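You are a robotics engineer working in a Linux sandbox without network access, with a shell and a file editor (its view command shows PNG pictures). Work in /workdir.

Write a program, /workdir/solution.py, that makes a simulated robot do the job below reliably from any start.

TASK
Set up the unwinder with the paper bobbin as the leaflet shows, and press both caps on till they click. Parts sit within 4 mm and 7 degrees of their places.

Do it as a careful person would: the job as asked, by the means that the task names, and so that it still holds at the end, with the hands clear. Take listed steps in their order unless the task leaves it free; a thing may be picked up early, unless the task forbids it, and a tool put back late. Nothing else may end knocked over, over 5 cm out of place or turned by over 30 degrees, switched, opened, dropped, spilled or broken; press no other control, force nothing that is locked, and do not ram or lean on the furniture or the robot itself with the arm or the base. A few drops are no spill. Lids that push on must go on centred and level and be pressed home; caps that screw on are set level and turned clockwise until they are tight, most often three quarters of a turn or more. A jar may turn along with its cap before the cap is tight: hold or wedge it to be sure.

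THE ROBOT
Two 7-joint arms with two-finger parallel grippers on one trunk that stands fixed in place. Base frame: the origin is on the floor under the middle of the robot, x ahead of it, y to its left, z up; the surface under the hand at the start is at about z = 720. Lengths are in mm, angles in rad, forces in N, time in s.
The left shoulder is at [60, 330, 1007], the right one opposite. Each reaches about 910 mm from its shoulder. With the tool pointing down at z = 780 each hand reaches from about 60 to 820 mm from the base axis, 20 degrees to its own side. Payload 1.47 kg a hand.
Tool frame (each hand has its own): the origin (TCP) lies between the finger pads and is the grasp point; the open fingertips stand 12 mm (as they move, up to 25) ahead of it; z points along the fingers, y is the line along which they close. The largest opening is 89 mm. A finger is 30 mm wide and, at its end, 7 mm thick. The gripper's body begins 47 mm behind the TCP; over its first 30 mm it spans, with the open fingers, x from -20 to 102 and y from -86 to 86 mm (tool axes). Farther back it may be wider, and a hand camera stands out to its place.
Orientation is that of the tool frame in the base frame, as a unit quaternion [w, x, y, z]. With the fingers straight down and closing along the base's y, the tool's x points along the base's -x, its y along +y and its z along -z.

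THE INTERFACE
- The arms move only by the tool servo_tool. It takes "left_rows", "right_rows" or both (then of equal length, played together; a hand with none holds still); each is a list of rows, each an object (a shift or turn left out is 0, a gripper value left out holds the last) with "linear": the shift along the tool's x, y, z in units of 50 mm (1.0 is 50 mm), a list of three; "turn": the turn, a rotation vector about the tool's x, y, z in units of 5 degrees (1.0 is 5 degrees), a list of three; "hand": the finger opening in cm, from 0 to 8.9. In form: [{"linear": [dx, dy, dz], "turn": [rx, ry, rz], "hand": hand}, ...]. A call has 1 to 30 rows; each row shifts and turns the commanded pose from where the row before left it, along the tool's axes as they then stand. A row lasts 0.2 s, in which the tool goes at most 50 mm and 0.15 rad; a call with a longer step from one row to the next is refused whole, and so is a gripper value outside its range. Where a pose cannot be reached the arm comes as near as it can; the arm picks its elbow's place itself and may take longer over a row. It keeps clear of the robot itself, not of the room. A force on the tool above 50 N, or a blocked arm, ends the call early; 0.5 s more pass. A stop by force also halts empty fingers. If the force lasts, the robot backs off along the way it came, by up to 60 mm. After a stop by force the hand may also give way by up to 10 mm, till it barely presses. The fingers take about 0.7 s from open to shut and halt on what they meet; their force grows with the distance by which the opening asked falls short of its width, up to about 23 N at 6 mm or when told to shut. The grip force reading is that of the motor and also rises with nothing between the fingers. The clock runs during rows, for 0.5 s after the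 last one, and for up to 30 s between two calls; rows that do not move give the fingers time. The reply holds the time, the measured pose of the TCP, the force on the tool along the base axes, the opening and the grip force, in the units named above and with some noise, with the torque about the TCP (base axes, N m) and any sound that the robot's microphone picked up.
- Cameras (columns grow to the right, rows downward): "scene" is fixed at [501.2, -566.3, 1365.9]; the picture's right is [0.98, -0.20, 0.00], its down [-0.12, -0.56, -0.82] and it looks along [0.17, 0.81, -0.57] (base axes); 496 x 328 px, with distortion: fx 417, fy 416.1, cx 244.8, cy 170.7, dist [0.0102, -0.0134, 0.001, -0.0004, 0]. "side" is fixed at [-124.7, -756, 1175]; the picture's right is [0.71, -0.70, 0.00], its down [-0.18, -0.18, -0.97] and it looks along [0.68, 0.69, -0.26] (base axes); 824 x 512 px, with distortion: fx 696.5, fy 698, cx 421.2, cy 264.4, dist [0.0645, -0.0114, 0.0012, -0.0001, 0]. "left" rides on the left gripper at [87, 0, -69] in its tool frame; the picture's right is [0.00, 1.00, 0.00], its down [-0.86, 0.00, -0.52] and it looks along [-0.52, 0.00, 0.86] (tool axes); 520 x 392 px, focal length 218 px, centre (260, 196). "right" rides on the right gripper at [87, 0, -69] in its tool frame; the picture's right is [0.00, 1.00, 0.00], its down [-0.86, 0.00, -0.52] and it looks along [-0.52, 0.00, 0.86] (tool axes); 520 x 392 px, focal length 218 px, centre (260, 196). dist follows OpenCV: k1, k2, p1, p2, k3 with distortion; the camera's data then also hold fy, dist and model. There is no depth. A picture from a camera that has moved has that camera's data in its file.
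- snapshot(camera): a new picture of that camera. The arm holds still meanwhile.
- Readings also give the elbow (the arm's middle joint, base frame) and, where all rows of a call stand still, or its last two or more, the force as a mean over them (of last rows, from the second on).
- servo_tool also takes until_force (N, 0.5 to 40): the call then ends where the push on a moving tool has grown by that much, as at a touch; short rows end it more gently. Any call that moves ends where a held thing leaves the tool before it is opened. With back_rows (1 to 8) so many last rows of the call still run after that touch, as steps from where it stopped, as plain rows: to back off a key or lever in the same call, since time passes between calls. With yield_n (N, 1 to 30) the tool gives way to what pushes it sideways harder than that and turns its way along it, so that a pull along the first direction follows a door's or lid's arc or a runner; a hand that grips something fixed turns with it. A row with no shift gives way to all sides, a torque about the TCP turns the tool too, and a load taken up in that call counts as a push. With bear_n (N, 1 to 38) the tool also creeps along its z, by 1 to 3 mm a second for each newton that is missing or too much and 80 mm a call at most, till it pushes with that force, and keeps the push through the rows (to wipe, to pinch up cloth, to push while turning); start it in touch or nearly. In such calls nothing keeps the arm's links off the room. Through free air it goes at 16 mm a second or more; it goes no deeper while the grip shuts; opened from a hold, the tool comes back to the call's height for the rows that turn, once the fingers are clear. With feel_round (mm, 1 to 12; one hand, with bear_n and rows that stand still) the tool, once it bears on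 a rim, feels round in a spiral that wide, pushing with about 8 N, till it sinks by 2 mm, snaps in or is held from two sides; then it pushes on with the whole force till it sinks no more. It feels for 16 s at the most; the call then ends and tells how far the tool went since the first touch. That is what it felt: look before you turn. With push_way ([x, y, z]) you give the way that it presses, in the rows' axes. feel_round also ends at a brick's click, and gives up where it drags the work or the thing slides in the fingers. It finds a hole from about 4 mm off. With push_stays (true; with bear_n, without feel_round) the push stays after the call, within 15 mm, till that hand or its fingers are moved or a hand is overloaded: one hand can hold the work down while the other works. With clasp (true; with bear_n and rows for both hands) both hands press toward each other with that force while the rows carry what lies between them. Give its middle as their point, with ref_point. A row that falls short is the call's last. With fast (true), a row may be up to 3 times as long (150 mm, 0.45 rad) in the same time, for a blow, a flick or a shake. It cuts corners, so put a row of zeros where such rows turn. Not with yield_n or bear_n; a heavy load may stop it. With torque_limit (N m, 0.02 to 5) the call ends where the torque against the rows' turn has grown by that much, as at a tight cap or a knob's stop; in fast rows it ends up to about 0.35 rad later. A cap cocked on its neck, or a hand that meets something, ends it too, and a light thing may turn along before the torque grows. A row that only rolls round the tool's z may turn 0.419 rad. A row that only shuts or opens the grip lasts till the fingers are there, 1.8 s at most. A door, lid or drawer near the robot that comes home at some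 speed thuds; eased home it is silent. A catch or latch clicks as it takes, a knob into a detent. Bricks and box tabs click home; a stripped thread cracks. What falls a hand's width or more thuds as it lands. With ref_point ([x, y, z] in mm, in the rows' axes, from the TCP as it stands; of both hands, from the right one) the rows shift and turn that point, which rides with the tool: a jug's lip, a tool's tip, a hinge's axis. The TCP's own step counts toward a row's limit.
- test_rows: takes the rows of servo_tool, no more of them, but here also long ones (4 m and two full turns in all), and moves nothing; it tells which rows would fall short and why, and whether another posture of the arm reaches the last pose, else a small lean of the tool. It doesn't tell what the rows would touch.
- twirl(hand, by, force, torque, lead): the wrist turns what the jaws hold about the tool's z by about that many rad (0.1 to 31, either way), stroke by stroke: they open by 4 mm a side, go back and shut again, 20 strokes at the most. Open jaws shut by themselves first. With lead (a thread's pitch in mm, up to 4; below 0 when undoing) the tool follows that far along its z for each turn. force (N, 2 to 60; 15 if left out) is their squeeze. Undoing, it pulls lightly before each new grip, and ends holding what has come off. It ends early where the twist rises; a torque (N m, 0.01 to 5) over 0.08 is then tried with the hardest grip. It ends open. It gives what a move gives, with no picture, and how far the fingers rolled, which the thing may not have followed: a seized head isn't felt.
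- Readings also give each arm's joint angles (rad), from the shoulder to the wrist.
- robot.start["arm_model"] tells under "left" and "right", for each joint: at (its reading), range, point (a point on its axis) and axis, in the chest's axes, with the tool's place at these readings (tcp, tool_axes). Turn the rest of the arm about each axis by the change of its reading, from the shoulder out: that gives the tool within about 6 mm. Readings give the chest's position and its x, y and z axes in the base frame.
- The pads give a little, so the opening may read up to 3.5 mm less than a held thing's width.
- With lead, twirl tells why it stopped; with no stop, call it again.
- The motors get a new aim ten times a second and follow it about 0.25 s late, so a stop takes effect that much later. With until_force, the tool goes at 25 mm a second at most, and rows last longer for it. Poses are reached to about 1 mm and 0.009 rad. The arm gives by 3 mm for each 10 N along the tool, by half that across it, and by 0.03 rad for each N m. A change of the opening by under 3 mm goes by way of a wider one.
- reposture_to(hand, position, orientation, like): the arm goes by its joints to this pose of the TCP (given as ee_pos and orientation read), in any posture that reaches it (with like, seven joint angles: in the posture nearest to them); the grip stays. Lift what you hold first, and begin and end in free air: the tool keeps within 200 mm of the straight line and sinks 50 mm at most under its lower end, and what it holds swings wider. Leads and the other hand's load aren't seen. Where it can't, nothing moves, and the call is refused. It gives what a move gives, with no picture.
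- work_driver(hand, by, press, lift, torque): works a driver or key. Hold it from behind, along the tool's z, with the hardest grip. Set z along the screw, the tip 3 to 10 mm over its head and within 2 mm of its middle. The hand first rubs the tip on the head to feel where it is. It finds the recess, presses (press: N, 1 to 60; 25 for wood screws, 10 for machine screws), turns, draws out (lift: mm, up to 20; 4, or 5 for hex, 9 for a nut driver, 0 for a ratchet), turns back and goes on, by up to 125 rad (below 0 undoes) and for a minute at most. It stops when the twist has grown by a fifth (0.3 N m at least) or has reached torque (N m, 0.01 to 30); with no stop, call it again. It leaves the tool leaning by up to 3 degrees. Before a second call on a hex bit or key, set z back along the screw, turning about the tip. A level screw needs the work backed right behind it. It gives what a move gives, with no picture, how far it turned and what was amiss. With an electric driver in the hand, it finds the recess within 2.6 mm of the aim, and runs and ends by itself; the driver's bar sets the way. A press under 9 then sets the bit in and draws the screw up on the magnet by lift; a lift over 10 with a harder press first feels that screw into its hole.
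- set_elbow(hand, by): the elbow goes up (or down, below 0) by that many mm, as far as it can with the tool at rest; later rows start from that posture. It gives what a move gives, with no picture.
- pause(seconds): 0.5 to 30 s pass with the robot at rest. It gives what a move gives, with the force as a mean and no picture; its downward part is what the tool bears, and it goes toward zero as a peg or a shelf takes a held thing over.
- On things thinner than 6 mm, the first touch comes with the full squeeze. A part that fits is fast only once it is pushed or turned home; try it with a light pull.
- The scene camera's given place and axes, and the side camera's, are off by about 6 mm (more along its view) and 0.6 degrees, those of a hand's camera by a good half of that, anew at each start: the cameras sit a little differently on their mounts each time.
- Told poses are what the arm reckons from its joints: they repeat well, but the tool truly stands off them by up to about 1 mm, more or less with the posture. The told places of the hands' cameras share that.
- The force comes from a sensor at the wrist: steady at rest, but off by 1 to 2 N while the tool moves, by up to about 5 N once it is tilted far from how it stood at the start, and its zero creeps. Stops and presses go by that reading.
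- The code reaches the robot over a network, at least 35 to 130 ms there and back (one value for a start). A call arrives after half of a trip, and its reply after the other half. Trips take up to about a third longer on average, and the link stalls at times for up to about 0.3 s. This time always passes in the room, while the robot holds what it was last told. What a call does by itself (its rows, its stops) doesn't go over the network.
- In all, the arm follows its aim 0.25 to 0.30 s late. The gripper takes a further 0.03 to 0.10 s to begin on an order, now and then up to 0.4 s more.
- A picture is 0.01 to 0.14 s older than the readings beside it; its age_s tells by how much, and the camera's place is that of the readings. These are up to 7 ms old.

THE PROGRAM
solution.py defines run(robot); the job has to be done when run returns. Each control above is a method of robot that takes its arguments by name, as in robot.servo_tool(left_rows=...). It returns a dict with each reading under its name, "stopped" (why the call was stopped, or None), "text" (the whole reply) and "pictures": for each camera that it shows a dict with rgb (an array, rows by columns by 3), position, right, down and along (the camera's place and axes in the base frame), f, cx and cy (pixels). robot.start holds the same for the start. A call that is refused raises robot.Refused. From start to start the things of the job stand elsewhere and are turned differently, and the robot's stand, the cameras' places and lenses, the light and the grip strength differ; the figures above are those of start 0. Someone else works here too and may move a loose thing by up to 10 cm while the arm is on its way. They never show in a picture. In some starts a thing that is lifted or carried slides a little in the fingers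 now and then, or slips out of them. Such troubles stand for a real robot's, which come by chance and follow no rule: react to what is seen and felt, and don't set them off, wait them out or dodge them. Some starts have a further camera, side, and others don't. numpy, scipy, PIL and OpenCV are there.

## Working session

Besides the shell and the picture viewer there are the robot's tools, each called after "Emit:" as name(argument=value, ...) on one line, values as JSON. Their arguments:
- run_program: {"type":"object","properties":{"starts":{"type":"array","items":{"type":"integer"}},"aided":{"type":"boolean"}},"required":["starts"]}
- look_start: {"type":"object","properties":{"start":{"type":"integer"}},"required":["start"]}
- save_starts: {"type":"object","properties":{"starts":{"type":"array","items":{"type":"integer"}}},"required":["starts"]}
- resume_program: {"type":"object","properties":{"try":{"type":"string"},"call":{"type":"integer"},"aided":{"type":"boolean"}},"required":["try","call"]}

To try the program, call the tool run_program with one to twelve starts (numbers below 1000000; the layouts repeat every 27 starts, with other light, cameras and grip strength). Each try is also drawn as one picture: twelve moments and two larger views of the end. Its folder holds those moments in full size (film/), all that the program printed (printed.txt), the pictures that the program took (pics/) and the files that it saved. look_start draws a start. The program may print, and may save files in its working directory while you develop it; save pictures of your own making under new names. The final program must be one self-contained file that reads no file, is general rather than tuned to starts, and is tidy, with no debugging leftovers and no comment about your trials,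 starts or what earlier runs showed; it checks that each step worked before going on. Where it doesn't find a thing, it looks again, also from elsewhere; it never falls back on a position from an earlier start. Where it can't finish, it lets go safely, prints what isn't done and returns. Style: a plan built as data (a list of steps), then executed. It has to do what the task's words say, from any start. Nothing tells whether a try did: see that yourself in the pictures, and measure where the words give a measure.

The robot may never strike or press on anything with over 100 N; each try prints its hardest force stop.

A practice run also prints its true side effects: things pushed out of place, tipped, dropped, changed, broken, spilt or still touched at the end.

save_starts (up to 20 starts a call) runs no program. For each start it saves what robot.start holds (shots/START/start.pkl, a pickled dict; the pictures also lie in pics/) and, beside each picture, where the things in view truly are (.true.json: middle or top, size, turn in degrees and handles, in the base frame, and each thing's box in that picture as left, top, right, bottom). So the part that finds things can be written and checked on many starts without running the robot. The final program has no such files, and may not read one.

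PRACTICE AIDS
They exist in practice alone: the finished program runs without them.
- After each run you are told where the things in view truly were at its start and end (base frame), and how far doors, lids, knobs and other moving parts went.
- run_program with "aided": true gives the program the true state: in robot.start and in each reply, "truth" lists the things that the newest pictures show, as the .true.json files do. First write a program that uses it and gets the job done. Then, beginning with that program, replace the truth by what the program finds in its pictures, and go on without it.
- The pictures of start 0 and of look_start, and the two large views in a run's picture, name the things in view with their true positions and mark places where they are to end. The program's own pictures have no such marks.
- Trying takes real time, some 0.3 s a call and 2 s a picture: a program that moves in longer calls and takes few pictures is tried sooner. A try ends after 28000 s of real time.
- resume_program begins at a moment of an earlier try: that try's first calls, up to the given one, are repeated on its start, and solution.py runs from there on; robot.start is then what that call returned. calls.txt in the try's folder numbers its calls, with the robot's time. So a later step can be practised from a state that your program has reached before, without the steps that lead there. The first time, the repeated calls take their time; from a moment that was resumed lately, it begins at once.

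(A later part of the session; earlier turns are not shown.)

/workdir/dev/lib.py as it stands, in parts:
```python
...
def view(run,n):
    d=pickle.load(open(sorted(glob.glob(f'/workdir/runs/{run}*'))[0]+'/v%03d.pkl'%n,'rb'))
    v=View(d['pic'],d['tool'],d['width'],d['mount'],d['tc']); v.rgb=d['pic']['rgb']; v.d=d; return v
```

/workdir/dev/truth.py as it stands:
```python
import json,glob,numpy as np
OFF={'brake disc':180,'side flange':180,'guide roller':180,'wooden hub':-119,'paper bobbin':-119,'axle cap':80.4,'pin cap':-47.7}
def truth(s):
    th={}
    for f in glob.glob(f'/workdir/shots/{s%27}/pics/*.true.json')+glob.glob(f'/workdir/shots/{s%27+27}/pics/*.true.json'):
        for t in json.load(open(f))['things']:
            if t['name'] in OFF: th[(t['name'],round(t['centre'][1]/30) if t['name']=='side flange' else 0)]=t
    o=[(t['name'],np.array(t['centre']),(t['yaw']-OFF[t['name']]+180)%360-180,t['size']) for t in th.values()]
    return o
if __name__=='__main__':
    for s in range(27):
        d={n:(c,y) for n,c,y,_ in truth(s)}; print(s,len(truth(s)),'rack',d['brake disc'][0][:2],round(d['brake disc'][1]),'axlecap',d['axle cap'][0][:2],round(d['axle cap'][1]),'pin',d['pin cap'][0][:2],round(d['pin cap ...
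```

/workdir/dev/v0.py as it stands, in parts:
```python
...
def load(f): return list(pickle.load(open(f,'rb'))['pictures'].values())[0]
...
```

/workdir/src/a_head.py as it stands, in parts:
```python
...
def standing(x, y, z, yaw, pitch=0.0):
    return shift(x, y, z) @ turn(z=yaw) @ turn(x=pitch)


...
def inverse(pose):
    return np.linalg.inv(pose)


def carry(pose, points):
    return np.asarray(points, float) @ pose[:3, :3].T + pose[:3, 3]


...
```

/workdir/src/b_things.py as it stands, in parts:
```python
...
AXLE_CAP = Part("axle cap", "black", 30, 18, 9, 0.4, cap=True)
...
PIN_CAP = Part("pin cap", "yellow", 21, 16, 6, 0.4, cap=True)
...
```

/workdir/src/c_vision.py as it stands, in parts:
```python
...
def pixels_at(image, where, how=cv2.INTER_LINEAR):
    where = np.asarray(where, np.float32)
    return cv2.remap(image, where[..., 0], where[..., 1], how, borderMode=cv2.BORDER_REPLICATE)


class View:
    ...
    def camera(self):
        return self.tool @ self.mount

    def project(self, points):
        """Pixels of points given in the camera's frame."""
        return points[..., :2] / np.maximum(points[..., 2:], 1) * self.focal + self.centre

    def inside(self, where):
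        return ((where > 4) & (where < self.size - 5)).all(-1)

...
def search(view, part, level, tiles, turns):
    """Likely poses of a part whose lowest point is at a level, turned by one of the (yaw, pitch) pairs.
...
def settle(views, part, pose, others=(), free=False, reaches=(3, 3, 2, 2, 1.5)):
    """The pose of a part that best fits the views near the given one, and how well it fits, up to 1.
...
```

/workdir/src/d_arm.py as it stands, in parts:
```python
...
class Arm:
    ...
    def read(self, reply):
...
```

```bash
cd /workdir && cat src/f_job.py; cat dev/dbg.py; cat build.py; cat dev/lg; cat dev/ed.py
```

```text
# ---------------------------------------------------------------- the job

CLEAR = 980.0       # with its tool point at this height the empty hand clears everything on the bench
FAIR = 0.2          # the least fit that counts as a sighting
LOOKOUTS = {"left": 240, "right": -270}     # the y, in the stand's frame, of the bench on either side
SEARCHES = ((240, 0), (-30, 0), (-270, 0), (-60, 45), (120, -35), (-470, 0), (380, 0))     # y and slant
VANTAGES = ((0, 31), (35, 31), (0, 62), (-35, 31), (55, 31), (0, 0), (35, 55), (-35, 55))  # slant and tilt
ANY_PITCH = (0, 25, 50, 70, 90)


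class Job:
    def __init__(self, robot):
        self.left, self.right = self.arms = [Arm(robot, "left"), Arm(robot, "right")]
        self.bench = None
        self.busy = self.right  # the arm that is not parked
        self.held = None        # the part's pose in the tool's frame, while it is held

    # ------------------------------------------------------------ getting about

    def park(self):
        y = self.left.stand[1, 3] + 250 if self.busy is self.left else -330
        self.travel(self.busy, shift(400, y, 1060) @ facing(15))

    def travel(self, arm, pose, opening=OPEN):
        """Takes the empty hand up, across and down to a pose, once the other one is out of the way."""
        if self.busy is not arm:
            self.park()
        self.busy = arm
        if arm.pose[2, 3] < CLEAR - 5:
            arm.move(arm.overhead(arm.aim, CLEAR))
        arm.swing(arm.overhead(pose, CLEAR))
        arm.move(pose, opening=opening)

    def look_from(self, arm, pose, opening=OPEN):
        self.travel(arm, pose, opening)
        return arm.look()

    # ------------------------------------------------------------ finding the stand

    def find_stand(self):
        for arm in self.arms:
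            y = arm.aim[1, 3]
            if abs(y) > 375:
                arm.move(shift(y=math.copysign(330, y) - y) @ arm.aim)
        for y in (200, 50, 300):
            overview = self.look_from(self.left, shift(550, y, 1060) @ facing(28))
            place = stand_guess(overview)
            if place is not None and self.measure_stand(self.left, standing(*place)):
                overview.mount = self.left.mount
                self.bench = Bench(self.left.stand, wall_beside(overview, self.left.stand))
                if any(self.measure_stand(self.right, self.bench.stand, extra) for extra in (0, 30)):
                    return
        raise GiveUp("the stand was not found")

    def measure_stand(self, arm, rough, extra=0):
        """Fixes where the stand is for this arm, and how its camera is mounted."""
        target, turned = carry(rough, (-25, -45, 80)), 0 if arm is self.left else 25
        poses = [arm.overhead(looking(target, distance + extra, facing(tilt, yaw + turned)), 890)
                 for tilt, yaw, distance in ((30, 0, 230), (60, 10, 215), (40, 50, 215), (20, 15, 205))]
        views = [self.look_from(arm, poses[0])]
        for pose in poses[1:]:
            arm.move(pose)
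            views.append(arm.look())
        place, mount, share = calibrate(views, place_of(rough)[:4])
        note('stand', arm.side, place, (inverse(MOUNT) @ mount)[:3, 3], share)  #dbg
        if share > 0.45:
            arm.stand, arm.mount = standing(*place), mount
        return share > 0.45

    # ------------------------------------------------------------ finding the parts

    def overlook(self, y, slant=0):
        """A view of the bench round that y of the stand's frame, and the middles of the squares in it."""
        arm = self.left if y > -50 else self.right
        pose = looking(carry(self.bench.stand, (-80, y, 0)), 360, turn(x=slant) @ facing(28))
        tiles = [carry(self.bench.stand, (x, y + dy, 0))[:2] for x in range(-175, 245, 40) for dy in range(-220, 240, 40)]
        return self.look_from(arm, arm.overhead(pose, 0)), tiles

    def survey(self, side):
        """Notes where the parts wait on the tray on one side."""
        view, tiles = self.overlook(LOOKOUTS[side])
        parts = [step.part for step in PLAN if step.side == side]
        for part in dict.fromkeys(parts):
            found = locate(view, part, TRAY, tiles, attitudes(part, 45), self.bench.fixed())
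            note('  cand', part.name, *[(place_of(pose)[:4], round(quality, 2)) for pose, quality in found[:2]])  #dbg
            poses = [pose for pose, quality in found if quality > FAIR and self.bench.is_vacant(part, pose)]
            poses = sorted(poses[:parts.count(part)], key=lambda pose: -pose[1, 3])
            self.bench.loose += [Loose(part, pose) for pose in poses]
            self.bench.loose += [Loose(part, self.bench.stand @ shift(y=LOOKOUTS[side]), known=False)
                                 for _ in range(parts.count(part) - len(poses))]

    def hunt(self, thing):
        """Searches the whole bench for a part, beginning where it last was."""
        bench, part, refuted = self.bench, thing.part, []
        last = (inverse(bench.stand) @ thing.pose)[1, 3]
        for y, slant in sorted(SEARCHES, key=lambda entry: abs(entry[0] - last) + 5 * abs(entry[1])):
            view, tiles = self.overlook(y, slant)
            found = locate(view, part, TABLE + 4, tiles, attitudes(part, 90, ANY_PITCH), bench.obstacles())
            note('  cand', part.name, *[(place_of(pose), round(quality, 2)) for pose, quality in found[:3]])  #dbg
            for pose, quality in found[:4]:
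                if quality > 0.15 and bench.is_vacant(part, pose) and all(apart(pose, other) > 15 for other in refuted):
                    seen = self.examine(part, pose)
                    if seen is not None and bench.is_vacant(part, seen):
                        thing.pose, thing.known = seen, True
                        bench.loose.append(bench.loose.pop(bench.loose.index(thing)))
                        return
                    refuted.append(pose)
        raise GiveUp(f"the {part.name} was not found")

    def examine(self, part, pose):
        """Looks closely from several sides at what may be the part. Gives its pose, or None."""
        bench, others = self.bench, self.bench.obstacles()
        arm = self.left if pose[1, 3] > 0 else self.right
        tools = (looking(pose[:3, 3], 200 + part.radius, turn(x=slant) @ facing(tilt)) for slant, tilt in VANTAGES)
        tools = (tool for tool in tools if bench.in_sight(part, pose, (tool @ MOUNT)[:3, 3])
                 and bench.is_open(arm, tool, others + [(part.solid, pose)]))
        views = []
        for tool in islice(tools, 4):
            with suppress(Trouble):
                views.append(self.look_from(arm, tool))
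        if len(views) < 2:
            return None
        guesses = [guess for view in views for guess in
                   search(view, part, TABLE + 4, round_about(pose), attitudes(part, 90, ANY_PITCH))[:3]]
        seen, quality = pin_down(views, part, [pose, *guesses], others)
        if part.cap and sum(hollowness(view, part, seen) for view in views) < 0:
            seen = seen @ turn(z=180)
        note('examine', part.name, len(views), place_of(seen), quality, 'true', true_miss(part, seen), true_tilt(part, seen), [round(hollowness(view, part, seen), 2) for view in views] if part.cap else '')  #dbg
        return seen if quality > FAIR else None

    def inspect(self, way):
        """Measures a part from two sides, ending with the fingers before it. Gives its pose, or None."""
        arm, part, place, others = way.arm, way.thing.part, way.place, self.bench.obstacles(way.thing)
        hover = way.tool @ shift(z=-HOVER)
        asides = (looking(place[:3, 3], 230, turn(*way_round) @ shift(*-hover[:3, 3]) @ hover)
                  for way_round in ((20, 0, 0), (0, -22, 0), (-20, 0, 0), (0, 22, 0)))
        aside = next((pose for pose in asides if self.bench.is_open(arm, pose, others, way.opening)
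                      and self.bench.in_sight(part, place, (pose @ MOUNT)[:3, 3])), shift(z=60) @ hover)
        views = [self.look_from(arm, aside, way.opening)]
        arm.move(shift(z=20) @ hover, hover)
        views.append(arm.look())
        _, _, z, _, pitch = place_of(place)
        turns = attitudes(part, 90, (90 if way.thing.flat else 0,))
        guesses = search(views[1], part, z - part.height(pitch), round_about(place), turns)[:2]
        seen, quality = pin_down(views, part, [place, *guesses], others)
        note('hover', part.name, arm.side, bearing(way.tool), way.roll, place_of(seen), (seen - place)[:3, 3], turn_between(place, aligned(seen, place)), quality, 'true', true_miss(part, aligned(seen, place)))  #dbg
        return seen if quality > 0.75 * FAIR else None

    # ------------------------------------------------------------ choosing what to do

    def choose_way(self, step):
        """A way to take the step's part to its shaft, or else to move a part so that there will be one."""
        bench, arms = self.bench, self.arms
        for thing in [thing for thing in bench.loose if not thing.known]:
            self.hunt(thing)
        thing = [thing for thing in bench.loose if thing.part is step.part][-1]
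        way = bench.direct(arms, step, thing)
        if way is not None:
            return way
        others = sorted((other for other in bench.loose if other is not thing), key=lambda other: apart(other.pose, thing.pose))
        blockers = [other for other in others if bench.would_serve(arms, step, thing, other, shift(z=-1000))]
        for moved in [*blockers[:1], thing]:
            way = self.way_aside(moved, lambda rest: bench.would_serve(arms, step, thing, moved, rest))
            if way is not None:
                return way
        for moved in [thing] + [other for other in others if apart(other.pose, thing.pose) < 180]:
            way = self.way_aside(moved, lambda rest: min(apart(rest, thing.pose), apart(rest, bench.stand)) > 180)
            if way is not None:
                return way
        raise GiveUp(f"the {step.part.name} lies where no hand can take it")

    def way_aside(self, thing, serves):
        """A way to put a part down on a bare spot of the table such that serves(its pose there) holds, or None."""
        bench = self.bench
        picks, last = bench.picks_to_move(self.arms, thing), (inverse(bench.stand) @ thing.pose)[1, 3]
        for y in sorted((240, -30, -300), key=lambda y: abs(y - last)) if picks else ():
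            view, tiles = self.overlook(y)
            spots = [tile for tile in tiles if abs(tile[0] - bench.stand[0, 3]) < 125
                     and is_bare(view, tile, thing.part.radius + 22)]
            spots.sort(key=lambda tile: math.dist(tile, thing.pose[:2, 3]) + abs(tile[0] - bench.stand[0, 3] + 30))
            note('spots', y, len(spots), len(picks))  #dbg
            way = bench.aside(picks, spots, serves)
            if way is not None:
                return way
        return None

    # ------------------------------------------------------------ holding a part

    def pick(self, way):
        """Takes a part up. Gives False if it lies so differently that another way must be chosen."""
        arm, thing, bench = way.arm, way.thing, self.bench
        seen = self.inspect(way)
        bench.tried.append(way.tool)
        if seen is None:
            thing.known = False
            raise Trouble("it is no longer where it was seen")
        thing.pose, seen = aligned(seen, thing.pose), aligned(seen, way.place)
        if apart(seen, way.place) > 8 or np.linalg.norm(turn_between(seen, way.place)) > 15:
            return False
        way.place = seen
        arm.move(way.tool @ shift(z=-45), within=1.5)
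        if arm.feel(way.tool, 5, 3) and apart(arm.pose, way.tool) > 3.5:
            arm.retreat(50)
            raise Trouble("the fingers met something on their way to it")
        arm.rest()
        self.held, thing.known = inverse(arm.pose) @ seen, False
        arm.grip(0)
        note('gripped', arm.width, way.grip.width, (inverse(way.tool) @ arm.pose)[:3, 3])  #dbg
        self.check_grip(way)
        out = bench.lift(thing.part, self.held, arm.aim, way.grip.width, bench.obstacles())
        out = arm.aim if out is None else out
        arm.move(out, shift(z=15) @ out, step=5)
        arm.move(shift(z=45) @ out, step=10)
        return True

    def check_grip(self, way):
        if not -4 < way.arm.width - way.grip.width < 3:
            raise Lost("it is not between the fingers")

    def measure_held(self, way, least=2.2):
        """Finds out how the part sits in the fingers now. A smaller change than the least is not believed."""
        arm, part = way.arm, way.thing.part
        self.check_grip(way)
        expected = arm.pose @ self.held
        seen, quality = seen_in_hand(arm.look(), part, expected, way.grip.on_faces, self.bench.fixed())
        mouth = shift(y=part.length / 2)
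        note('in hand', (inverse(expected) @ seen)[:3, 3], turn_between(expected, seen), quality, 'true', true_miss(part, expected))  #dbg
        if quality > FAIR and apart(seen @ mouth, expected @ mouth) > least:
            self.held = inverse(arm.pose) @ seen

    def bring(self, way, goal, short):
        """Carries the held part toward a tool pose, and stops that far above it if it comes from above."""
        arm = way.arm
        corners = self.bench.route(arm, way.thing.part, self.held, arm.aim, goal)
        way.thing.pose = corners[1] @ self.held
        note('route', corners[0][2, 3] - arm.aim[2, 3], corners[-1][2, 3] - goal[2, 3])  #dbg
        maybe_drop(self, way, corners, goal)  #dbg
        arm.move(*corners, shift(z=min(short, corners[-1][2, 3] - goal[2, 3])) @ goal, step=25)
        self.check_grip(way)

    def put_down(self, way, spot):
        self.bring(way, spot @ inverse(self.held), 25)
        self.measure_held(way, 0)
        tool = spot @ inverse(self.held)
        if not way.arm.feel(shift(z=10) @ tool, 5, 3):
            way.arm.feel(shift(z=-5) @ tool, 3, 1.5)
        way.thing.pose = spot
        note('down', (way.arm.pose - tool)[:3, 3], way.arm.force)  #dbg
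        self.let_go(way)

    def let_go(self, way):
        arm = way.arm
        out = shift(*(arm.aim @ self.held)[:3, 1] * (0 if way.grip.on_faces else -12)) @ arm.aim
        self.held = None
        arm.grip(way.grip.width + min(6, way.grip.slack))
        arm.move(out, step=6)
        arm.retreat(60)

    # ------------------------------------------------------------ putting it on

    def on_shaft(self, step, way, face):
        """The tool's pose that has the held part on the shaft's line, with its leading face at that y."""
        return way.arm.stand @ step.place(face) @ turn(y=-way.roll) @ inverse(self.held)

    def face(self, step, arm):
        """The y of the held part's leading face."""
        return carry(inverse(arm.stand) @ arm.pose @ self.held, (0, step.part.length / 2, 0))[1]

    def offer(self, step, way):
        """Carries the part to just before the tip of its shaft."""
        self.measure_held(way)
        goal = self.on_shaft(step, way, step.shaft.tip - BEFORE_TIP)
        self.bring(way, goal, 15)
        if apart(way.arm.aim, goal) > 1:
            if way.arm.feel(goal, 6, 5):
                raise Trouble("something is in the way before the shaft")
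            way.arm.rest()
        way.thing.pose = goal @ self.held
        self.measure_held(way)

    def enter(self, step, way):
        """Gets the end of the shaft into the bore, feeling round if it does not go in at once."""
        arm = way.arm
        mouth = step.seat - HUB.length if step.part is BOBBIN else step.shaft.tip
        around = [(radius * math.sin(angle), 0, radius * math.cos(angle)) for radius, count in ((0, 1), (2.5, 6), (5, 10))
                  for angle in np.arange(count) * 2 * math.pi / count]
        for offset in around:
            aside = shift(*arm.stand[:3, :3] @ offset)
            arm.move(aside @ self.on_shaft(step, way, mouth - 5), step=5, within=1.2)
            for force in (5, 9):
                arm.push(mouth + 8 - self.face(step, arm), force, 1.5)
                note('enter', np.array(offset), force, self.face(step, arm) - mouth, arm.force)  #dbg
                if self.face(step, arm) > mouth + 4.5:
                    return
            arm.move(arm.along(mouth - 5 - self.face(step, arm)), step=5)
            self.check_grip(way)
        raise Trouble("it does not go on to the shaft")

    def slide(self, step, arm, short):
        """Slides the held part up to its seat, or to that far before it."""
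        goal = step.seat - short
        for force in (6, 9, 12, 15):
            arm.push(goal - self.face(step, arm) + (0 if short else 6), force, 2.5)
            note('slide', step.part.name, force, self.face(step, arm) - goal, arm.force)  #dbg
            if self.face(step, arm) > goal - 2:
                return
        raise Trouble("it sticks on the shaft")

    def regrip(self, step, way):
        """Takes a part on its shaft nearer to its rim, where the fingers pass what it is to lie against."""
        arm, face = way.arm, self.face(step, way.arm)
        arm.grip(way.grip.width + 3.2)
        self.held = inverse(step.regrip.pose)
        arm.move(self.on_shaft(step, way, face), step=3)
        arm.grip(0)
        self.check_grip(way)

    def seat(self, step, way):
        """Takes the part along its shaft as far as the fingers can go."""
        arm = way.arm
        if step.part.cap:
            self.snap_on(step, arm, lambda: step.seat - self.face(step, arm))
        else:
            self.slide(step, arm, step.short * way.grip.on_faces)
        if step.regrip and way.grip.on_faces:
            self.regrip(step, way)
            self.slide(step, arm, 0)

    def snap_on(self, step, arm, remaining):
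        """Presses a cap till it clicks. remaining() tells how far it still has to go."""
        for force in (8, 14, 20, 28):
            if not arm.clicked and remaining() > -5:
                arm.push(remaining() + 3 + force / 2, force, 1.5)
                note('snap', step.part.name, force, remaining(), arm.force, arm.clicked)  #dbg
        if not arm.clicked:
            raise Trouble("it does not click")

    def take_back(self, step, way):
        """Draws the held part off its shaft and lays it where it came from."""
        arm = way.arm
        if apart(arm.pose @ self.held, arm.stand @ step.place(step.seat)) < 130:
            arm.push(min(0, step.shaft.tip - BEFORE_TIP - self.face(step, arm)), 15, 4)
        self.put_down(way, way.place)

    def push_home(self, step, short):
        """Pushes a part that hangs that far before its seat home, with the fingertips beside its bore."""
        width = 0 if step.part.cap else step.part.bore + 6

        def tool(arm, roll, face):
            return arm.stand @ step.place(face) @ turn(y=-roll) @ corner(-step.part.length / 2, -2, 20, width)

        options = product(sorted(self.arms, key=lambda arm: arm is not self.busy), (25, 35, 45, 15))
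        _, (arm, roll) = choose((0.25 + arm.linkage.play(tool(arm, roll, step.seat)), (arm, roll)) for arm, roll in options)
        start, home = tool(arm, roll, step.seat - short - 10), tool(arm, roll, step.seat)
        away = shift(*(arm.stand @ turn(y=-roll))[:3, 2] * 50) @ start
        self.travel(arm, away, width)
        try:
            if arm.feel(start, 6, 5):
                raise Trouble("the fingers met something before it")
            arm.push(short + 20, 8, 2)
            note('push', (inverse(home) @ arm.pose)[:3, 3])  #dbg
            if step.part.cap:
                self.snap_on(step, arm, lambda: (home - arm.pose)[:3, 3] @ arm.stand[:3, 1])
        finally:
            arm.move(arm.along(min(0, (start - arm.aim)[:3, 3] @ arm.stand[:3, 1])), away, step=15)

    def shortfall(self, step):
        """How far before its seat a part is seen on its shaft; None if it is not seen there."""
        arm = self.busy
        seated = arm.stand @ step.place(step.seat)
        starts = [(0, -y, 0, 0, 0, 0) for y in np.arange(0, step.seat - step.shaft.tip, 3)]
        for slant in (None, 20, -10):
            view = arm.look() if slant is None else self.look_from(
                arm, looking(seated[:3, 3], 190 + step.part.radius, turn(x=slant) @ facing(45)))
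            seen, quality = refit(view, step.part, seated, (0.5, 5, 0.5, 2, 0.01, 2), starts, self.bench.fixed())
            note('seated', step.part.name, (inverse(seated) @ seen)[:3, 3], turn_between(seated, seen), quality)  #dbg
            if quality > 1.5 * FAIR:
                return -(inverse(seated) @ seen)[1, 3]
        return None

    def is_home(self, step):
        """Makes sure that a part on its shaft is at its seat. Gives False if it is not on the shaft."""
        for _ in range(4):
            short = self.shortfall(step)
            if short is None:
                return False
            if any(arm.clicked for arm in self.arms) if step.part.cap else short < 2.8:
                return True
            self.push_home(step, max(short, 0))
        raise GiveUp(f"the {step.part.name} does not go home")

    # ------------------------------------------------------------ working through the plan

    def attempt(self, step, way):
        """Does what the way says."""
        if not self.pick(way):
            return
        if way.spot is not None:
            self.put_down(way, way.spot)
            way.thing.pose, way.thing.known = way.rest, True
            return
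        for arm in self.arms:
            arm.clicked = False
        self.offer(step, way)
        self.enter(step, way)
        self.seat(step, way)
        self.let_go(way)

    def recover(self, step, way, trouble):
        """Leaves the hand empty and free after something went wrong."""
        print(f"{step.part.name}: {trouble}")
        note('TROUBLE', trouble)  #dbg
        if self.held is not None and not isinstance(trouble, Lost):
            with suppress(Trouble):
                self.take_back(step, way)
        with suppress(Trouble):
            if self.held is not None:
                self.held = None
                self.busy.grip(way.grip.width + min(6, way.grip.slack))
            self.busy.retreat(40)

    def carry_out(self, step):
        bench, way = self.bench, None
        for _ in range(16):
            astray = [thing for thing in bench.loose if thing.part is step.part and not thing.known]
            try:
                if astray and self.is_home(step):
                    bench.loose.remove(astray[-1])
                    bench.mounted.append(step)
                    return
                way = self.choose_way(step)
                self.attempt(step, way)
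            except Trouble as trouble:
                self.recover(step, way, trouble)
        raise GiveUp(f"the {step.part.name} could not be put on")

    def run(self):
        self.find_stand()
        for side in ("right", "left"):
            self.survey(side)
        for step in PLAN:
            self.carry_out(step)


def run(robot):
    job = Job(robot)
    try:
        job.run()
    except (Trouble, GiveUp, robot.Refused) as trouble:
        note('GIVE UP', trouble)  #dbg
        done = job.bench.mounted if job.bench else []
        print(f"Stopped: {trouble}. Not put on: {', '.join(step.part.name for step in PLAN if step not in done)}.")
    if job.bench is not None:
        with suppress(Trouble, robot.Refused):
            job.park()
import pickle, time
np.set_printoptions(precision=1, suppress=True, linewidth=200)
_LOG = {'n': 0, 'f': None, 't': 0, 'truth': None}
def note(*a):
    if _LOG['f'] is None: _LOG['f'] = open('log.txt', 'w')
    print('%6.1f' % _LOG['t'], *[round(float(x), 2) if isinstance(x, (float, np.floating)) else x for x in a], file=_LOG['f'], flush=True)
def log_reply(arm, reply):
    _LOG['t'] = reply['time_s']
    extra = [l for l in reply['text'].split('\n') if not l.startswith(('left', 'right', 'chest', 'time_s', 'stops so far', 'stopped', 'truth'))]
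    note('   .', arm.side[0], arm.pose[:3, 3], 'F', arm.force, 'w', arm.width, 'j', arm.joints, ('FELT ' + reply['stopped'][-42:] if 'as was asked' in reply['stopped'] else reply['stopped']) if reply['stopped'] else '', ' | '.join(extra)[:200])
def log_view(arm, reply):
    _LOG['n'] += 1
    p = reply['pictures'][arm.side]
    _LOG['truth'] = reply.get('truth')
    pickle.dump({'pic': {k: p[k] for k in ('rgb', 'f', 'cx', 'cy')}, 'tool': arm.pose, 'width': arm.width, 'mount': arm.mount, 'stand': arm.stand,
                 'side': arm.side, 'truth': reply.get('truth'), 'tc': arm.table_colour}, open('v%03d.pkl' % _LOG['n'], 'wb'))
    note('   view', _LOG['n'])
def true_place(part, near):
    t = _LOG['truth'] or []
    t = t['things'] if isinstance(t, dict) else t
    c = [np.array(x['centre']) for x in t if x['name'] == part.name]
    return min(c, key=lambda p: np.linalg.norm(p - near)) if c else np.full(3, np.nan)
def true_miss(part, pose):
    return carry(inverse(pose), true_place(part, pose[:3, 3]))
def true_tilt(part, pose):
    t = _LOG['truth'] or []
    t = t['things'] if isinstance(t, dict) else t
    c = [x for x in t if x['name'] == part.name]
    return min(c, key=lambda x: np.linalg.norm(np.array(x['centre']) - pose[:3, 3]))['tilt'] if c else None
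DROP = {}   # step index -> chance of a forced drop (practice only)
def maybe_drop(job, way, corners, goal):
    import random
    arm = way.arm
    rng = _LOG.setdefault('rng', random.Random(int(abs(arm.robot.start['left_ee_pos'][0] * 1000)) + len(DROP)))
    k = len(job.bench.mounted)
    if way.spot is not None or k in _LOG.setdefault('dropped', []): return
    _LOG['dropped'].append(k)
    if rng.random() >= DROP.get(k, 0): return
    path = arm.line([*corners, goal], 25)[:27]
    n = rng.randrange(len(path))
    poses = [arm.aim] + path[:n + 2]
    rows = [{"linear": ((inverse(a) @ b)[:3, 3] / 50).tolist(), "turn": (turn_between(a, b) / 5).tolist()} for a, b in zip(poses, poses[1:])]
    rows[n]['hand'] = (way.grip.width + 10) / 10
    note('DROP', way.thing.part.name, n, len(path))
    arm.read(arm.robot.servo_tool(**{f"{arm.side}_rows": rows})); arm.aim = arm.pose
    raise Lost('dropped on purpose')
import glob,sys
final='final' in sys.argv
parts=[open(f).read() for f in sorted(glob.glob('/workdir/src/*.py'))]
if not final: parts.insert(1,'\n'+open('/workdir/dev/dbg.py').read())
for a in sys.argv[1:]:
    if a.endswith('.py'): parts.append(open(a).read())
    if '=' in a: parts.append('\n'+a+'\n')
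s=''.join(parts)
if final: s=''.join(l for l in s.splitlines(True) if not l.rstrip().endswith('#dbg'))
compile(s,'solution.py','exec'); open('/workdir/solution.py','w').write(s); print(len(s.splitlines()),'lines')
#!/bin/bash
# lg run [from to]: summary, or all lines in a time span
f=$(ls -d /workdir/runs/$1* | head -1)/log.txt
if [ -z "$2" ]; then grep -v '   view' $f | awk '!/^ *[0-9.]+    \. / || /sound|click|heard|passed its limit|left the tool|short/' | sed 's/ j \[[^]]*\]//; s/array//g' | cut -c1-${W:-200}
else awk -v a=$2 -v b=$3 '$1>=a && $1<=b' $f | sed 's/ j \[[^]]*\]//; s/array//g; s/stopped in row/row/; s/: the force on the tool changed by as much.*line, a/ FELT/' | cut -c1-${W:-170}; fi
import re
def sub(f, a, b, n=1):
    p='/workdir/src/'+f; s=open(p).read()
    assert s.count(a)>=1, (f, a)
    assert n==0 or s.count(a)==n, (f, s.count(a), a)
    open(p,'w').write(s.replace(a,b))
def redef(f, name, text):
    """replace a whole def/class (at any indent) by text"""
    p='/workdir/src/'+f; L=open(p).read().split('\n')
    idx=[i for i,l in enumerate(L) if re.match(r'\s*(def|class) %s\b'%name,l)]
    assert len(idx)==1,(name,idx)
    i=idx[0]; ind=len(L[i])-len(L[i].lstrip()); j=i+1
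    while j<len(L) and (not L[j].strip() or len(L[j])-len(L[j].lstrip())>ind): j+=1
    while not L[j-1].strip(): j-=1
    new=text.strip('\n').split('\n') if text.strip() else []
    if not new:
        while j<len(L) and not L[j].strip(): j+=1
    open(p,'w').write('\n'.join(L[:i]+new+L[j:]))
```

```bash
cd /workdir && ls runs | tail -30; ls dev; cat dev/lib.py; cat dev/sv.py dev/crop.py
```

```text
012_start23
012_start24
012_start3
012_start5
012_start7
012_start8
013_start1
013_start10
013_start12
013_start15
013_start18
013_start4
013_start6
013_start9
014_start0
014_start11
014_start13
014_start2
014_start23
014_start24
014_start25
014_start3
015_start0
015_start11
015_start13
015_start2
015_start23
015_start24
015_start25
015_start3
base0.py
cols.py
crop.py
dbg.py
drop.py
drops.py
ed.py
fitstand.py
gap.py
kin.py
lg
lib.py
mount.py
reach.py
show.py
sizes.py
stand.pkl
stands.json
sv.py
t1.py
t2.py
t3.py
t4.py
t5.py
t6.py
top.py
tri.py
truth.py
v0.py
import glob,pickle,time,sys
sys.path.insert(0,'/workdir/dev')
exec(''.join(open(f).read() for f in sorted(glob.glob('/workdir/src/*.py'))))
def note(*a): pass
from truth import truth
from PIL import Image
np.set_printoptions(precision=2,suppress=True,linewidth=170)
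def pose_of(st,h):
    T=shift(*st[h+'_ee_pos']); T[:3,:3]=Rotation.from_quat(st[h+'_orientation'],scalar_first=True).as_matrix(); return T
def oldview(f,mount=MOUNT):
    d=pickle.load(open(f,'rb')); h,p=list(d['pictures'].items())[0]
    v=View(p,pose_of(d['state'],h),d['state'][h+'_gripper_width'],mount); v.rgb=p['rgb']; return v
def overlay(v,items,sc=3,im=None):
    if im is None: im=cv2.resize(v.rgb,None,fx=sc,fy=sc,interpolation=cv2.INTER_CUBIC)
    for solid,pose in items:
        seen=inverse(v.camera)@pose
        for p in v.project(carry(seen,outline_points(v,solid,seen,3)[0])):
            cv2.circle(im,tuple(np.clip(((p+.5)*sc-.5)*16,-1e5,1e5).astype(int)),14,(255,0,255),-1,cv2.LINE_AA,4)
    return im
PARTS={p.name:p for p in (DISC,FLANGE,HUB,BOBBIN,AXLE_CAP,ROLLER,PIN_CAP)}

def view(run,n):
    d=pickle.load(open(sorted(glob.glob(f'/workdir/runs/{run}*'))[0]+'/v%03d.pkl'%n,'rb'))
    v=View(d['pic'],d['tool'],d['width'],d['mount'],d['tc']); v.rgb=d['pic']['rgb']; v.d=d; return v
# sv.py out scale cols run n n n ...  (views of a run)
import sys,pickle,glob
from PIL import Image,ImageDraw
out,sc,cols,run=sys.argv[1],float(sys.argv[2]),int(sys.argv[3]),sys.argv[4]
ims=[]
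for a in sys.argv[5:]:
    if not a.isdigit(): run=a; continue
    d=pickle.load(open(sorted(glob.glob(f'/workdir/runs/{run}'))[0]+'/v%03d.pkl'%int(a),'rb'))
    im=Image.fromarray(d['pic']['rgb']); im=im.resize((int(im.width*sc),int(im.height*sc)),Image.BICUBIC); ImageDraw.Draw(im).text((4,4),a,fill=(255,255,0)); ims.append(im)
w=ims[0].width;h=ims[0].height
W=Image.new('RGB',(w*cols,h*((len(ims)+cols-1)//cols)))
for i,im in enumerate(ims): W.paste(im,(i%cols*w,i//cols*h))
W.save(out)
# crop.py out run name size n n n : crops round the true part
exec(open('/workdir/dev/lib.py').read())
out,run,name,half=sys.argv[1],sys.argv[2],sys.argv[3],float(sys.argv[4]); ims=[]
for a in sys.argv[5:]:
    if not a.isdigit(): run=a; continue
    v=view(run,int(a)); t=v.d['truth']; t=t['things'] if isinstance(t,dict) else t
    c=[x for x in t if x['name']==name]
    if not c: continue
    p=carry(inverse(v.camera),c[0]['centre']); u=v.project(p); r=half*v.focal/p[2]
    im=Image.fromarray(v.rgb).transform((200,200),Image.EXTENT,(u[0]-r,u[1]-r,u[0]+r,u[1]+r),Image.BICUBIC); ims.append(np.array(im)); cv2.putText(ims[-1],a,(3,14),0,.5,(255,0,255))
cols=min(6,len(ims)); ims+= [ims[0]*0]*(-len(ims)%cols)
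Image.fromarray(np.vstack([np.hstack(ims[i:i+cols]) for i in range(0,len(ims),cols)])).save(out)
```

```bash
cd /workdir && python3 dev/crop.py m1.png 015_start24 "pin cap" 20 60 61 62 63 64 65 66 67 68 69 70 71 82 83 84 85 86 87; grep -n "examine\|hover" runs/013_start6/log.txt runs/013_start9/log.txt | tail -12 | cut -c1-260; ls runs/013_start6 | tail; W=250 dev/lg 015_start24 | grep -i "cap\|TROUBLE\|GIVE" | head -40
```

```text
runs/013_start6/log.txt:96: 116.1 hover paper bobbin right 25 25 [ 754.9 -210.8  777.9   -0.8] [ 0.6 -0.2 -0.  -0. ] 0.47 true [-0.9 -0.2 -0.9]
runs/013_start6/log.txt:115: 140.5 hover wooden hub right 0 25 [ 624.5 -204.   745.7   -0.9] [ 0.5 -0.4 -0.  -0.2] 0.58 true [-0.5  0.   0.3]
runs/013_start6/log.txt:136: 170.1 hover guide roller left 0 25 [606.4 211.4 739.8   9.8] [ 0.1  2.3 -0.1  0. ] 0.84 true [0.9 1.5 0.2]
runs/013_start6/log.txt:157: 200.3 hover axle cap right 0 25 [ 678.2 -285.4  742.8   -1.1] [-0.1  0.  -0.  -1.9] 0.66 true [-0.2 -0.6 -0.8]
runs/013_start6/log.txt:176: 225.1 hover pin cap right 0 25 [ 613.2 -282.9  738.3   -1.5] [  0.6   1.9  -0.  -14.2] 0.65 true [-0.2 -1.1 -0.3]
runs/013_start9/log.txt:57:  67.6 hover brake disc left 25 25 [658.5 229.4 751.7  23.6] [-0.3  0.3 -0.   0.1] 0.62 true [ 0.3 -0.6  0.3]
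runs/013_start9/log.txt:76:  95.5 hover side flange left 25 25 [759.7 235.  787.6  23.6] [ 1.  -0.2 -0.1  0.2] 0.63 true [ 0.3 -0.1 -0.6]
runs/013_start9/log.txt:96: 121.8 hover paper bobbin right 25 25 [ 740.1 -235.   778.    -2.1] [ 1.  -0.6  0.1 -0.2] 0.74 true [-0.1 -0.  -1. ]
runs/013_start9/log.txt:115: 146.4 hover wooden hub right 0 25 [ 610.2 -225.3  745.7   -0.9] [ 0.7 -0.1 -0.   1.1] 0.47 true [-0.2 -0.7  0.3]
runs/013_start9/log.txt:136: 176.1 hover guide roller left 0 25 [607.7 206.5 739.9  24.1] [-0.  -0.5  0.  -0.1] 0.46 true [0.5 0.3 0.1]
runs/013_start9/log.txt:157: 205.1 hover axle cap right 0 25 [ 662.5 -307.7  742.8   -2.2] [ 0.5 -0.1 -0.  -0.2] 0.7 true [-0.5 -0.4  0.2]
runs/013_start9/log.txt:176: 230.3 hover pin cap right 0 25 [ 597.9 -303.7  738.3   -0.4] [ 1.2  0.4 -0.   5.6] 0.68 true [ 0.1 -1.3  0.7]
v026.pkl
v027.pkl
v028.pkl
v029.pkl
v030.pkl
v031.pkl
v032.pkl
v033.pkl
v034.pkl
v035.pkl
  42.2   cand axle cap (([ 678.9, -197. ,  742.8,   19.2]), 0.76) (([ 896. , -131. ,  742.8,  -62.6]), 0.07)
  42.2   cand pin cap (([ 616.3, -216.5,  738.3,   18.8]), 0.78) (([909. , -82.9, 738.3,  55.1]), 0.12)
 352.9 TROUBLE it sticks on the shaft
 387.4 hover axle cap right [ -0.   -0.  -70.8] 25 [ 680.2 -196.7  742.8   19.3    0. ] [ 1.3  0.2 -0. ] [0.  0.  0.1] 0.65 true [ 0.   0.8 -0.8]
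 408.9 snap axle cap 8 1.81 [-2.3 -0.5 -0.6] False
 411.2 snap axle cap 14 0.38 [-2.5 -1.8 -0.7] True
 415.6 seated axle cap [ 0.3  0.3 -0.1] [2.6 0.  0.9] 0.77
 476.7 hover pin cap right [ -0.   -0.  -71.2] 25 [ 617.8 -215.5  738.3   17.6    0. ] [ 1.4  1.  -0. ] [ 0.  -0.  -1.2] 0.74 true [ 0.1 -0.5 -0.3]
 484.9 TROUBLE it is not between the fingers
 487.7 seated pin cap [0. 0. 0.] [0. 0. 0.] 0.0
 494.2 seated pin cap [0.2 0.3 0. ] [ 0.1  0.  -0.2] 0.0
 500.5 seated pin cap [-0.  -0.1 -0. ] [-0.  0.  0.] 0.0
 505.8   cand pin cap (([ 601.1, -161.5,  734.5,   44.7,    0. ]), 0.81)
 530.8 examine pin cap 4 [ 602.  -162.3  738.2 -134.7   -0. ] 0.78 true [-0.9  0.5  0.8] 90 [-0.0, -0.01, 0.02, 0.03]
 544.3 hover pin cap right [  0.    0.  135.3] 25 [ 603.3 -162.2  738.3   43.3   -0. ] [1.2 0.1 0.1] [ 0. -0. -2.] 0.65 true [ 0.  -0.3  0.7]
 683.2 TROUBLE it does not go on to the shaft
 704.9 seated pin cap [0.2 0.3 0.1] [ 0.2  0.  -0.3] 0.0
 712.8 seated pin cap [ 0.1 -1.4  0. ] [ 0.   0.  -0.1] 0.0
 719.1 seated pin cap [-0.  -1.9 -0. ] [-0.  0. -0.] 0.0
 724.3   cand pin cap (([ 604. , -158.8,  736.8,   46.3,   22.8]), 0.78)
 749.1 examine pin cap 4 [ 604.8 -159.4  738.3 -131.6    0. ] 0.76 true [-0.4 -0.1 -0.3] 90 [-0.0, -0.01, 0.02, -0.01]
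 762.8 hover pin cap right [ -0.   -0.  138.4] 25 [ 605.5 -158.8  738.3   46.7   -0. ] [0.7 0.6 0. ] [ 0.  -0.  -1.7] 0.61 true [ 0.5 -0.2 -0.3]
 777.5 TROUBLE it slipped out of the fingers
 780.3 seated pin cap [-0.  -0.3 -0. ] [-0.2  0.   0.4] 0.0
 787.3 seated pin cap [-0.  -1.8  0. ] [-0.1  0.   0. ] 0.0
 793.6 seated pin cap [0. 0. 0.] [ 0.  0. -0.] 0.0
 798.8   cand pin cap (([ 612.6, -176.4,  734.2, -158.9,   78.8]), 0.81)
 824.1 examine pin cap 4 [ 614.1 -177.3  735.7  -76.    90. ] 0.71 true [-1.   0.3  0. ] 180 [0.2, 0.11, 0.13, 0.11]
 844.9 TROUBLE the left arm did not get where it was sent
 865.7 TROUBLE the left arm did not get where it was sent
 888.1 TROUBLE the left arm did not get where it was sent
 908.8 TROUBLE the left arm did not get where it was sent
 929.6 TROUBLE the left arm did not get where it was sent
 950.1 TROUBLE the left arm did not get where it was sent
 972.3 TROUBLE the left arm did not get where it was sent
 993.4 TROUBLE the left arm did not get where it was sent
1015.5 TROUBLE the left arm did not get where it was sent
1036.3 TROUBLE the left arm did not get where it was sent
1058.6 TROUBLE the left arm did not get where it was sent
1079.3 TROUBLE the left arm did not get where it was sent
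```

View /workdir/m1.png

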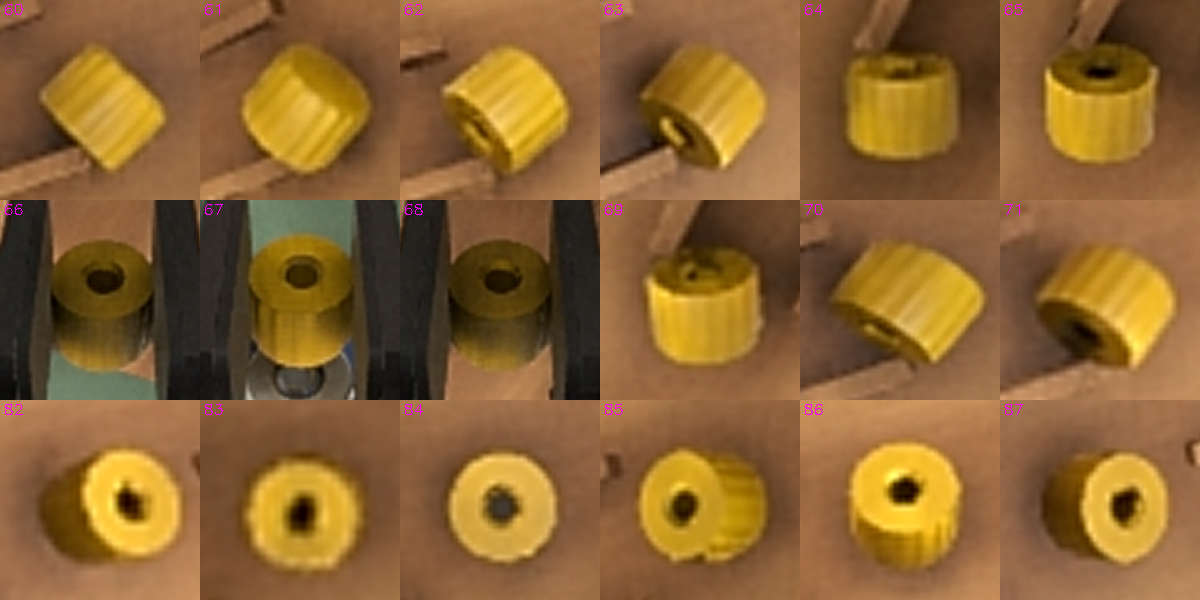

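```bash
cd /workdir && cat > dev/t7.py <<'E'
exec(open('/workdir/dev/lib.py').read())
import os,re
# list views where the axle cap is near and seen from +y side
out=[]
for run in sorted(os.listdir('runs')):
    if not run.startswith(('013','014','015','012')): continue
    for f in sorted(glob.glob(f'runs/{run}/v*.pkl')):
        d=pickle.load(open(f,'rb')); t=d['truth']
        if not t: continue
        t=t['things'] if isinstance(t,dict) else t
        c=[x for x in t if x['name']=='axle cap']
        if not c: continue
        c=c[0]; cam=d['tool']@d['mount']; e=cam[:3,3]-np.array(c['centre']); dist=np.linalg.norm(e)
        p=carry(inverse(cam),c['centre']); u=p[:2]/p[2]*218
        if dist<260 and p[2]>0 and abs(u[0])<240 and abs(u[1])<170 and e[1]/dist>0.35 and c['centre'][2]<760: out.append((run,f[-7:-4],round(dist),round(e[1]/dist,2)))
print(len(out)); print(out[:60]); print(c)
E
python3 dev/t7.py
```

```text
29
[('012_start2', '054', 259, np.float64(0.58)), ('012_start2', '073', 258, np.float64(0.52)), ('012_start24', '019', 234, np.float64(0.48)), ('012_start24', '024', 235, np.float64(0.49)), ('014_start23', '013', 254, np.float64(0.36)), ('015_start0', '025', 260, np.float64(0.35)), ('015_start11', '036', 236, np.float64(0.7)), ('015_start11', '037', 221, np.float64(0.75)), ('015_start13', '081', 215, np.float64(0.59)), ('015_start2', '024', 251, np.float64(0.6)), ('015_start2', '025', 248, np.float64(0.61)), ('015_start2', '045', 213, np.float64(0.38)), ('015_start2', '047', 231, np.float64(0.7)), ('015_start2', '048', 216, np.float64(0.76)), ('015_start2', '054', 258, np.float64(0.51)), ('015_start23', '031', 244, np.float64(0.39)), ('015_start23', '033', 259, np.float64(0.36)), ('015_start23', '036', 248, np.float64(0.77)), ('015_start23', '037', 229, np.float64(0.81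)), ('015_start23', '039', 217, np.float64(0.85)), ('015_start23', '044', 254, np.float64(0.36)), ('015_start23', '057', 245, np.float64(0.39)), ('015_start23', '059', 260, np.float64(0.37)), ('015_start23', '062', 259, np.float64(0.83)), ('015_start23', '063', 234, np.float64(0.86)), ('015_start25', '031', 238, np.float64(0.43)), ('015_start25', '033', 249, np.float64(0.41)), ('015_start25', '043', 237, np.float64(0.43)), ('015_start25', '045', 249, np.float64(0.41))]
{'name': 'axle cap', 'centre': [750.0, -302.0, 743.0], 'size': [29.0, 29.0, 18.0], 'yaw': 140.0, 'tilt': 90, 'foot_top_z': [729.0, 758.0]}
```

```bash
cd /workdir && python3 dev/crop.py m1.png 012_start2 "axle cap" 26 54 73 012_start24 19 24 015_start11 36 37 015_start13 78 79 80 81 82 83 015_start2 24 25 45 47 48 015_start23 36 37 39 62 63 015_start25 31 43 013_start6 27 28 29 30 31 32
```

```text
(no output)
```

View /workdir/m1.png

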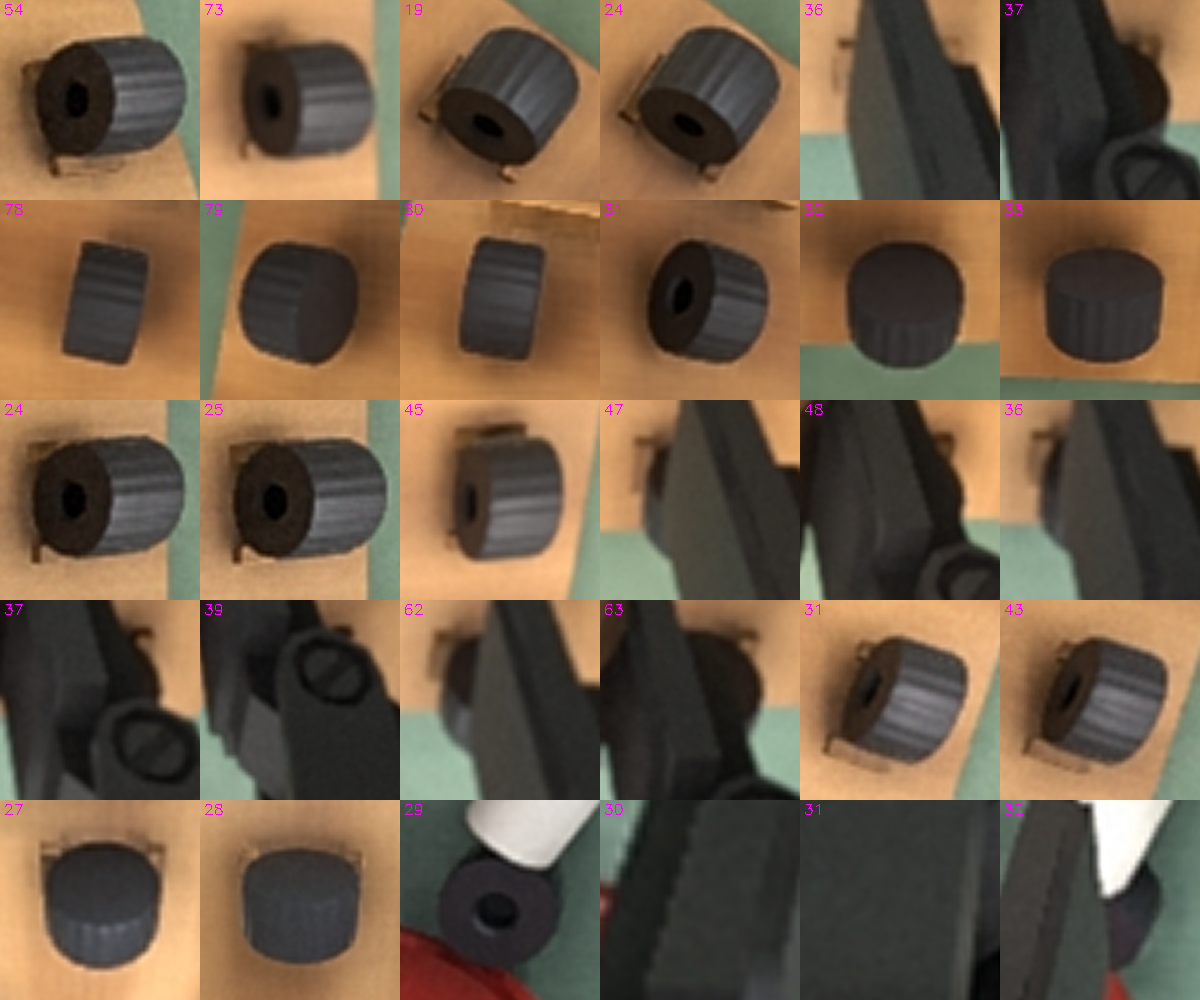

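```bash
cd /workdir && cat > dev/t7.py <<'E'
exec(open('/workdir/dev/lib.py').read())
import os,re
def spot(view, part, pose):
    eye = carry(inverse(pose), view.camera[:3, 3])
    rings = [[(share * part.radius * math.cos(angle), math.copysign(part.length / 2, eye[1]),
               share * part.radius * math.sin(angle)) for angle in np.arange(0, 6.2, 0.4)] for share in (0.06,0.16,0.26,0.62)]
    flat=view.project(carry(inverse(view.camera) @ pose, rings))
    shades = pixels_at(view.tint, flat)[..., 2]
    free=(pixels_at(view.free, flat)*view.inside(flat)).min()
    rest=np.median(shades[3])
    return eye[1]/np.linalg.norm(eye), np.percentile(rest-shades[:3],85), np.percentile(np.abs(rest-shades[:3]),85), free
rows=[]
for run in sorted(os.listdir('runs')):
    if not run.startswith(('014','015','012','013')): continue
    log=open(f'runs/{run}/log.txt').read()
    for part in (AXLE_CAP,PIN_CAP):
        m=re.search(r'cand %s \((?:array)?\(\[([^\]]*)\]'%part.name,log)
        if not m: continue
        x,y,z,yaw=[float(a) for a in m.group(1).replace(',',' ').split()][:4]
        pose=standing(x,y,z,yaw)
        for f in sorted(glob.glob(f'runs/{run}/v*.pkl')):
            d=pickle.load(open(f,'rb')); t=d['truth']
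            if not t or d['stand'] is None: continue
            t=t['things'] if isinstance(t,dict) else t
            c=[a for a in t if a['name']==part.name]
            if not c or np.linalg.norm(np.array(c[0]['centre'])-pose[:3,3])>4: continue
            cam=d['tool']@d['mount']; e=cam[:3,3]-pose[:3,3]; dist=np.linalg.norm(e)
            if dist>270 or abs(e@pose[:3,1])/dist<0.2: continue
            v=view(run,int(f[-7:-4]))
            p,q=settle([v],part,pose)
            if q<0.45: continue
            r=spot(v,part,p)
            if r[3]>0.9: rows.append((part.name,run,f[-7:-4],dist,*r[:3]))
pickle.dump(rows,open('/tmp/spot.pkl','wb'))
for name in ('axle cap','pin cap'):
  for lo,hi in ((-1,-.7),(-.7,-.5),(-.5,-.35),(-.35,-.2),(.2,.35),(.35,.5),(.5,.7),(.7,1)):
    a=np.array([r[5:] for r in rows if r[0]==name and lo<=r[4]<hi])
    if len(a): print(name,lo,hi,len(a),np.percentile(a[:,0],[0,10,50,90,100]),np.percentile(a[:,1],[0,10,50,90,100]))
E
time python3 dev/t7.py
```

```text
axle cap -1 -0.7 22 [-0.02 -0.01  0.02  0.04  0.06] [0.02 0.03 0.04 0.06 0.09]
axle cap -0.7 -0.5 50 [-0.01  0.01  0.02  0.05  0.09] [0.01 0.02 0.03 0.06 0.09]
axle cap -0.5 -0.35 17 [0.01 0.02 0.04 0.07 0.08] [0.02 0.02 0.04 0.07 0.08]
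axle cap -0.35 -0.2 18 [-0.    0.01  0.04  0.07  0.07] [0.04 0.04 0.06 0.07 0.07]
axle cap 0.2 0.35 11 [0.29 0.44 0.6  0.73 0.8 ] [0.29 0.44 0.6  0.73 0.8 ]
axle cap 0.35 0.5 8 [0.55 0.67 1.1  1.34 1.39] [0.55 0.67 1.1  1.34 1.39]
axle cap 0.5 0.7 10 [0.85 1.13 1.32 1.44 1.54] [0.85 1.13 1.32 1.44 1.54]
pin cap -1 -0.7 36 [-0.    0.01  0.03  0.04  0.06] [0.04 0.04 0.06 0.08 0.12]
pin cap -0.7 -0.5 70 [-0.    0.02  0.03  0.05  0.08] [0.03 0.03 0.05 0.07 0.08]
pin cap -0.5 -0.35 31 [-0.01  0.01  0.03  0.05  0.07] [0.02 0.03 0.04 0.06 0.07]
pin cap -0.35 -0.2 22 [-0.05 -0.02  0.01  0.05  0.06] [0.02 0.02 0.03 0.06 0.07]
pin cap 0.2 0.35 13 [-0.07  0.01  0.22  0.33  0.38] [0.05 0.11 0.22 0.33 0.38]
pin cap 0.35 0.5 7 [0.09 0.11 0.2  0.37 0.48] [0.09 0.12 0.2  0.37 0.48]
pin cap 0.5 0.7 7 [0.6  0.62 0.74 1.09 1.27] [0.6  0.62 0.74 1.09 1.27]
pin cap 0.7 1 3 [0.68 0.71 0.82 0.99 1.03] [0.68 0.71 0.82 0.99 1.03]
real	0m34.609s
user	0m33.987s
sys	0m0.695s
```

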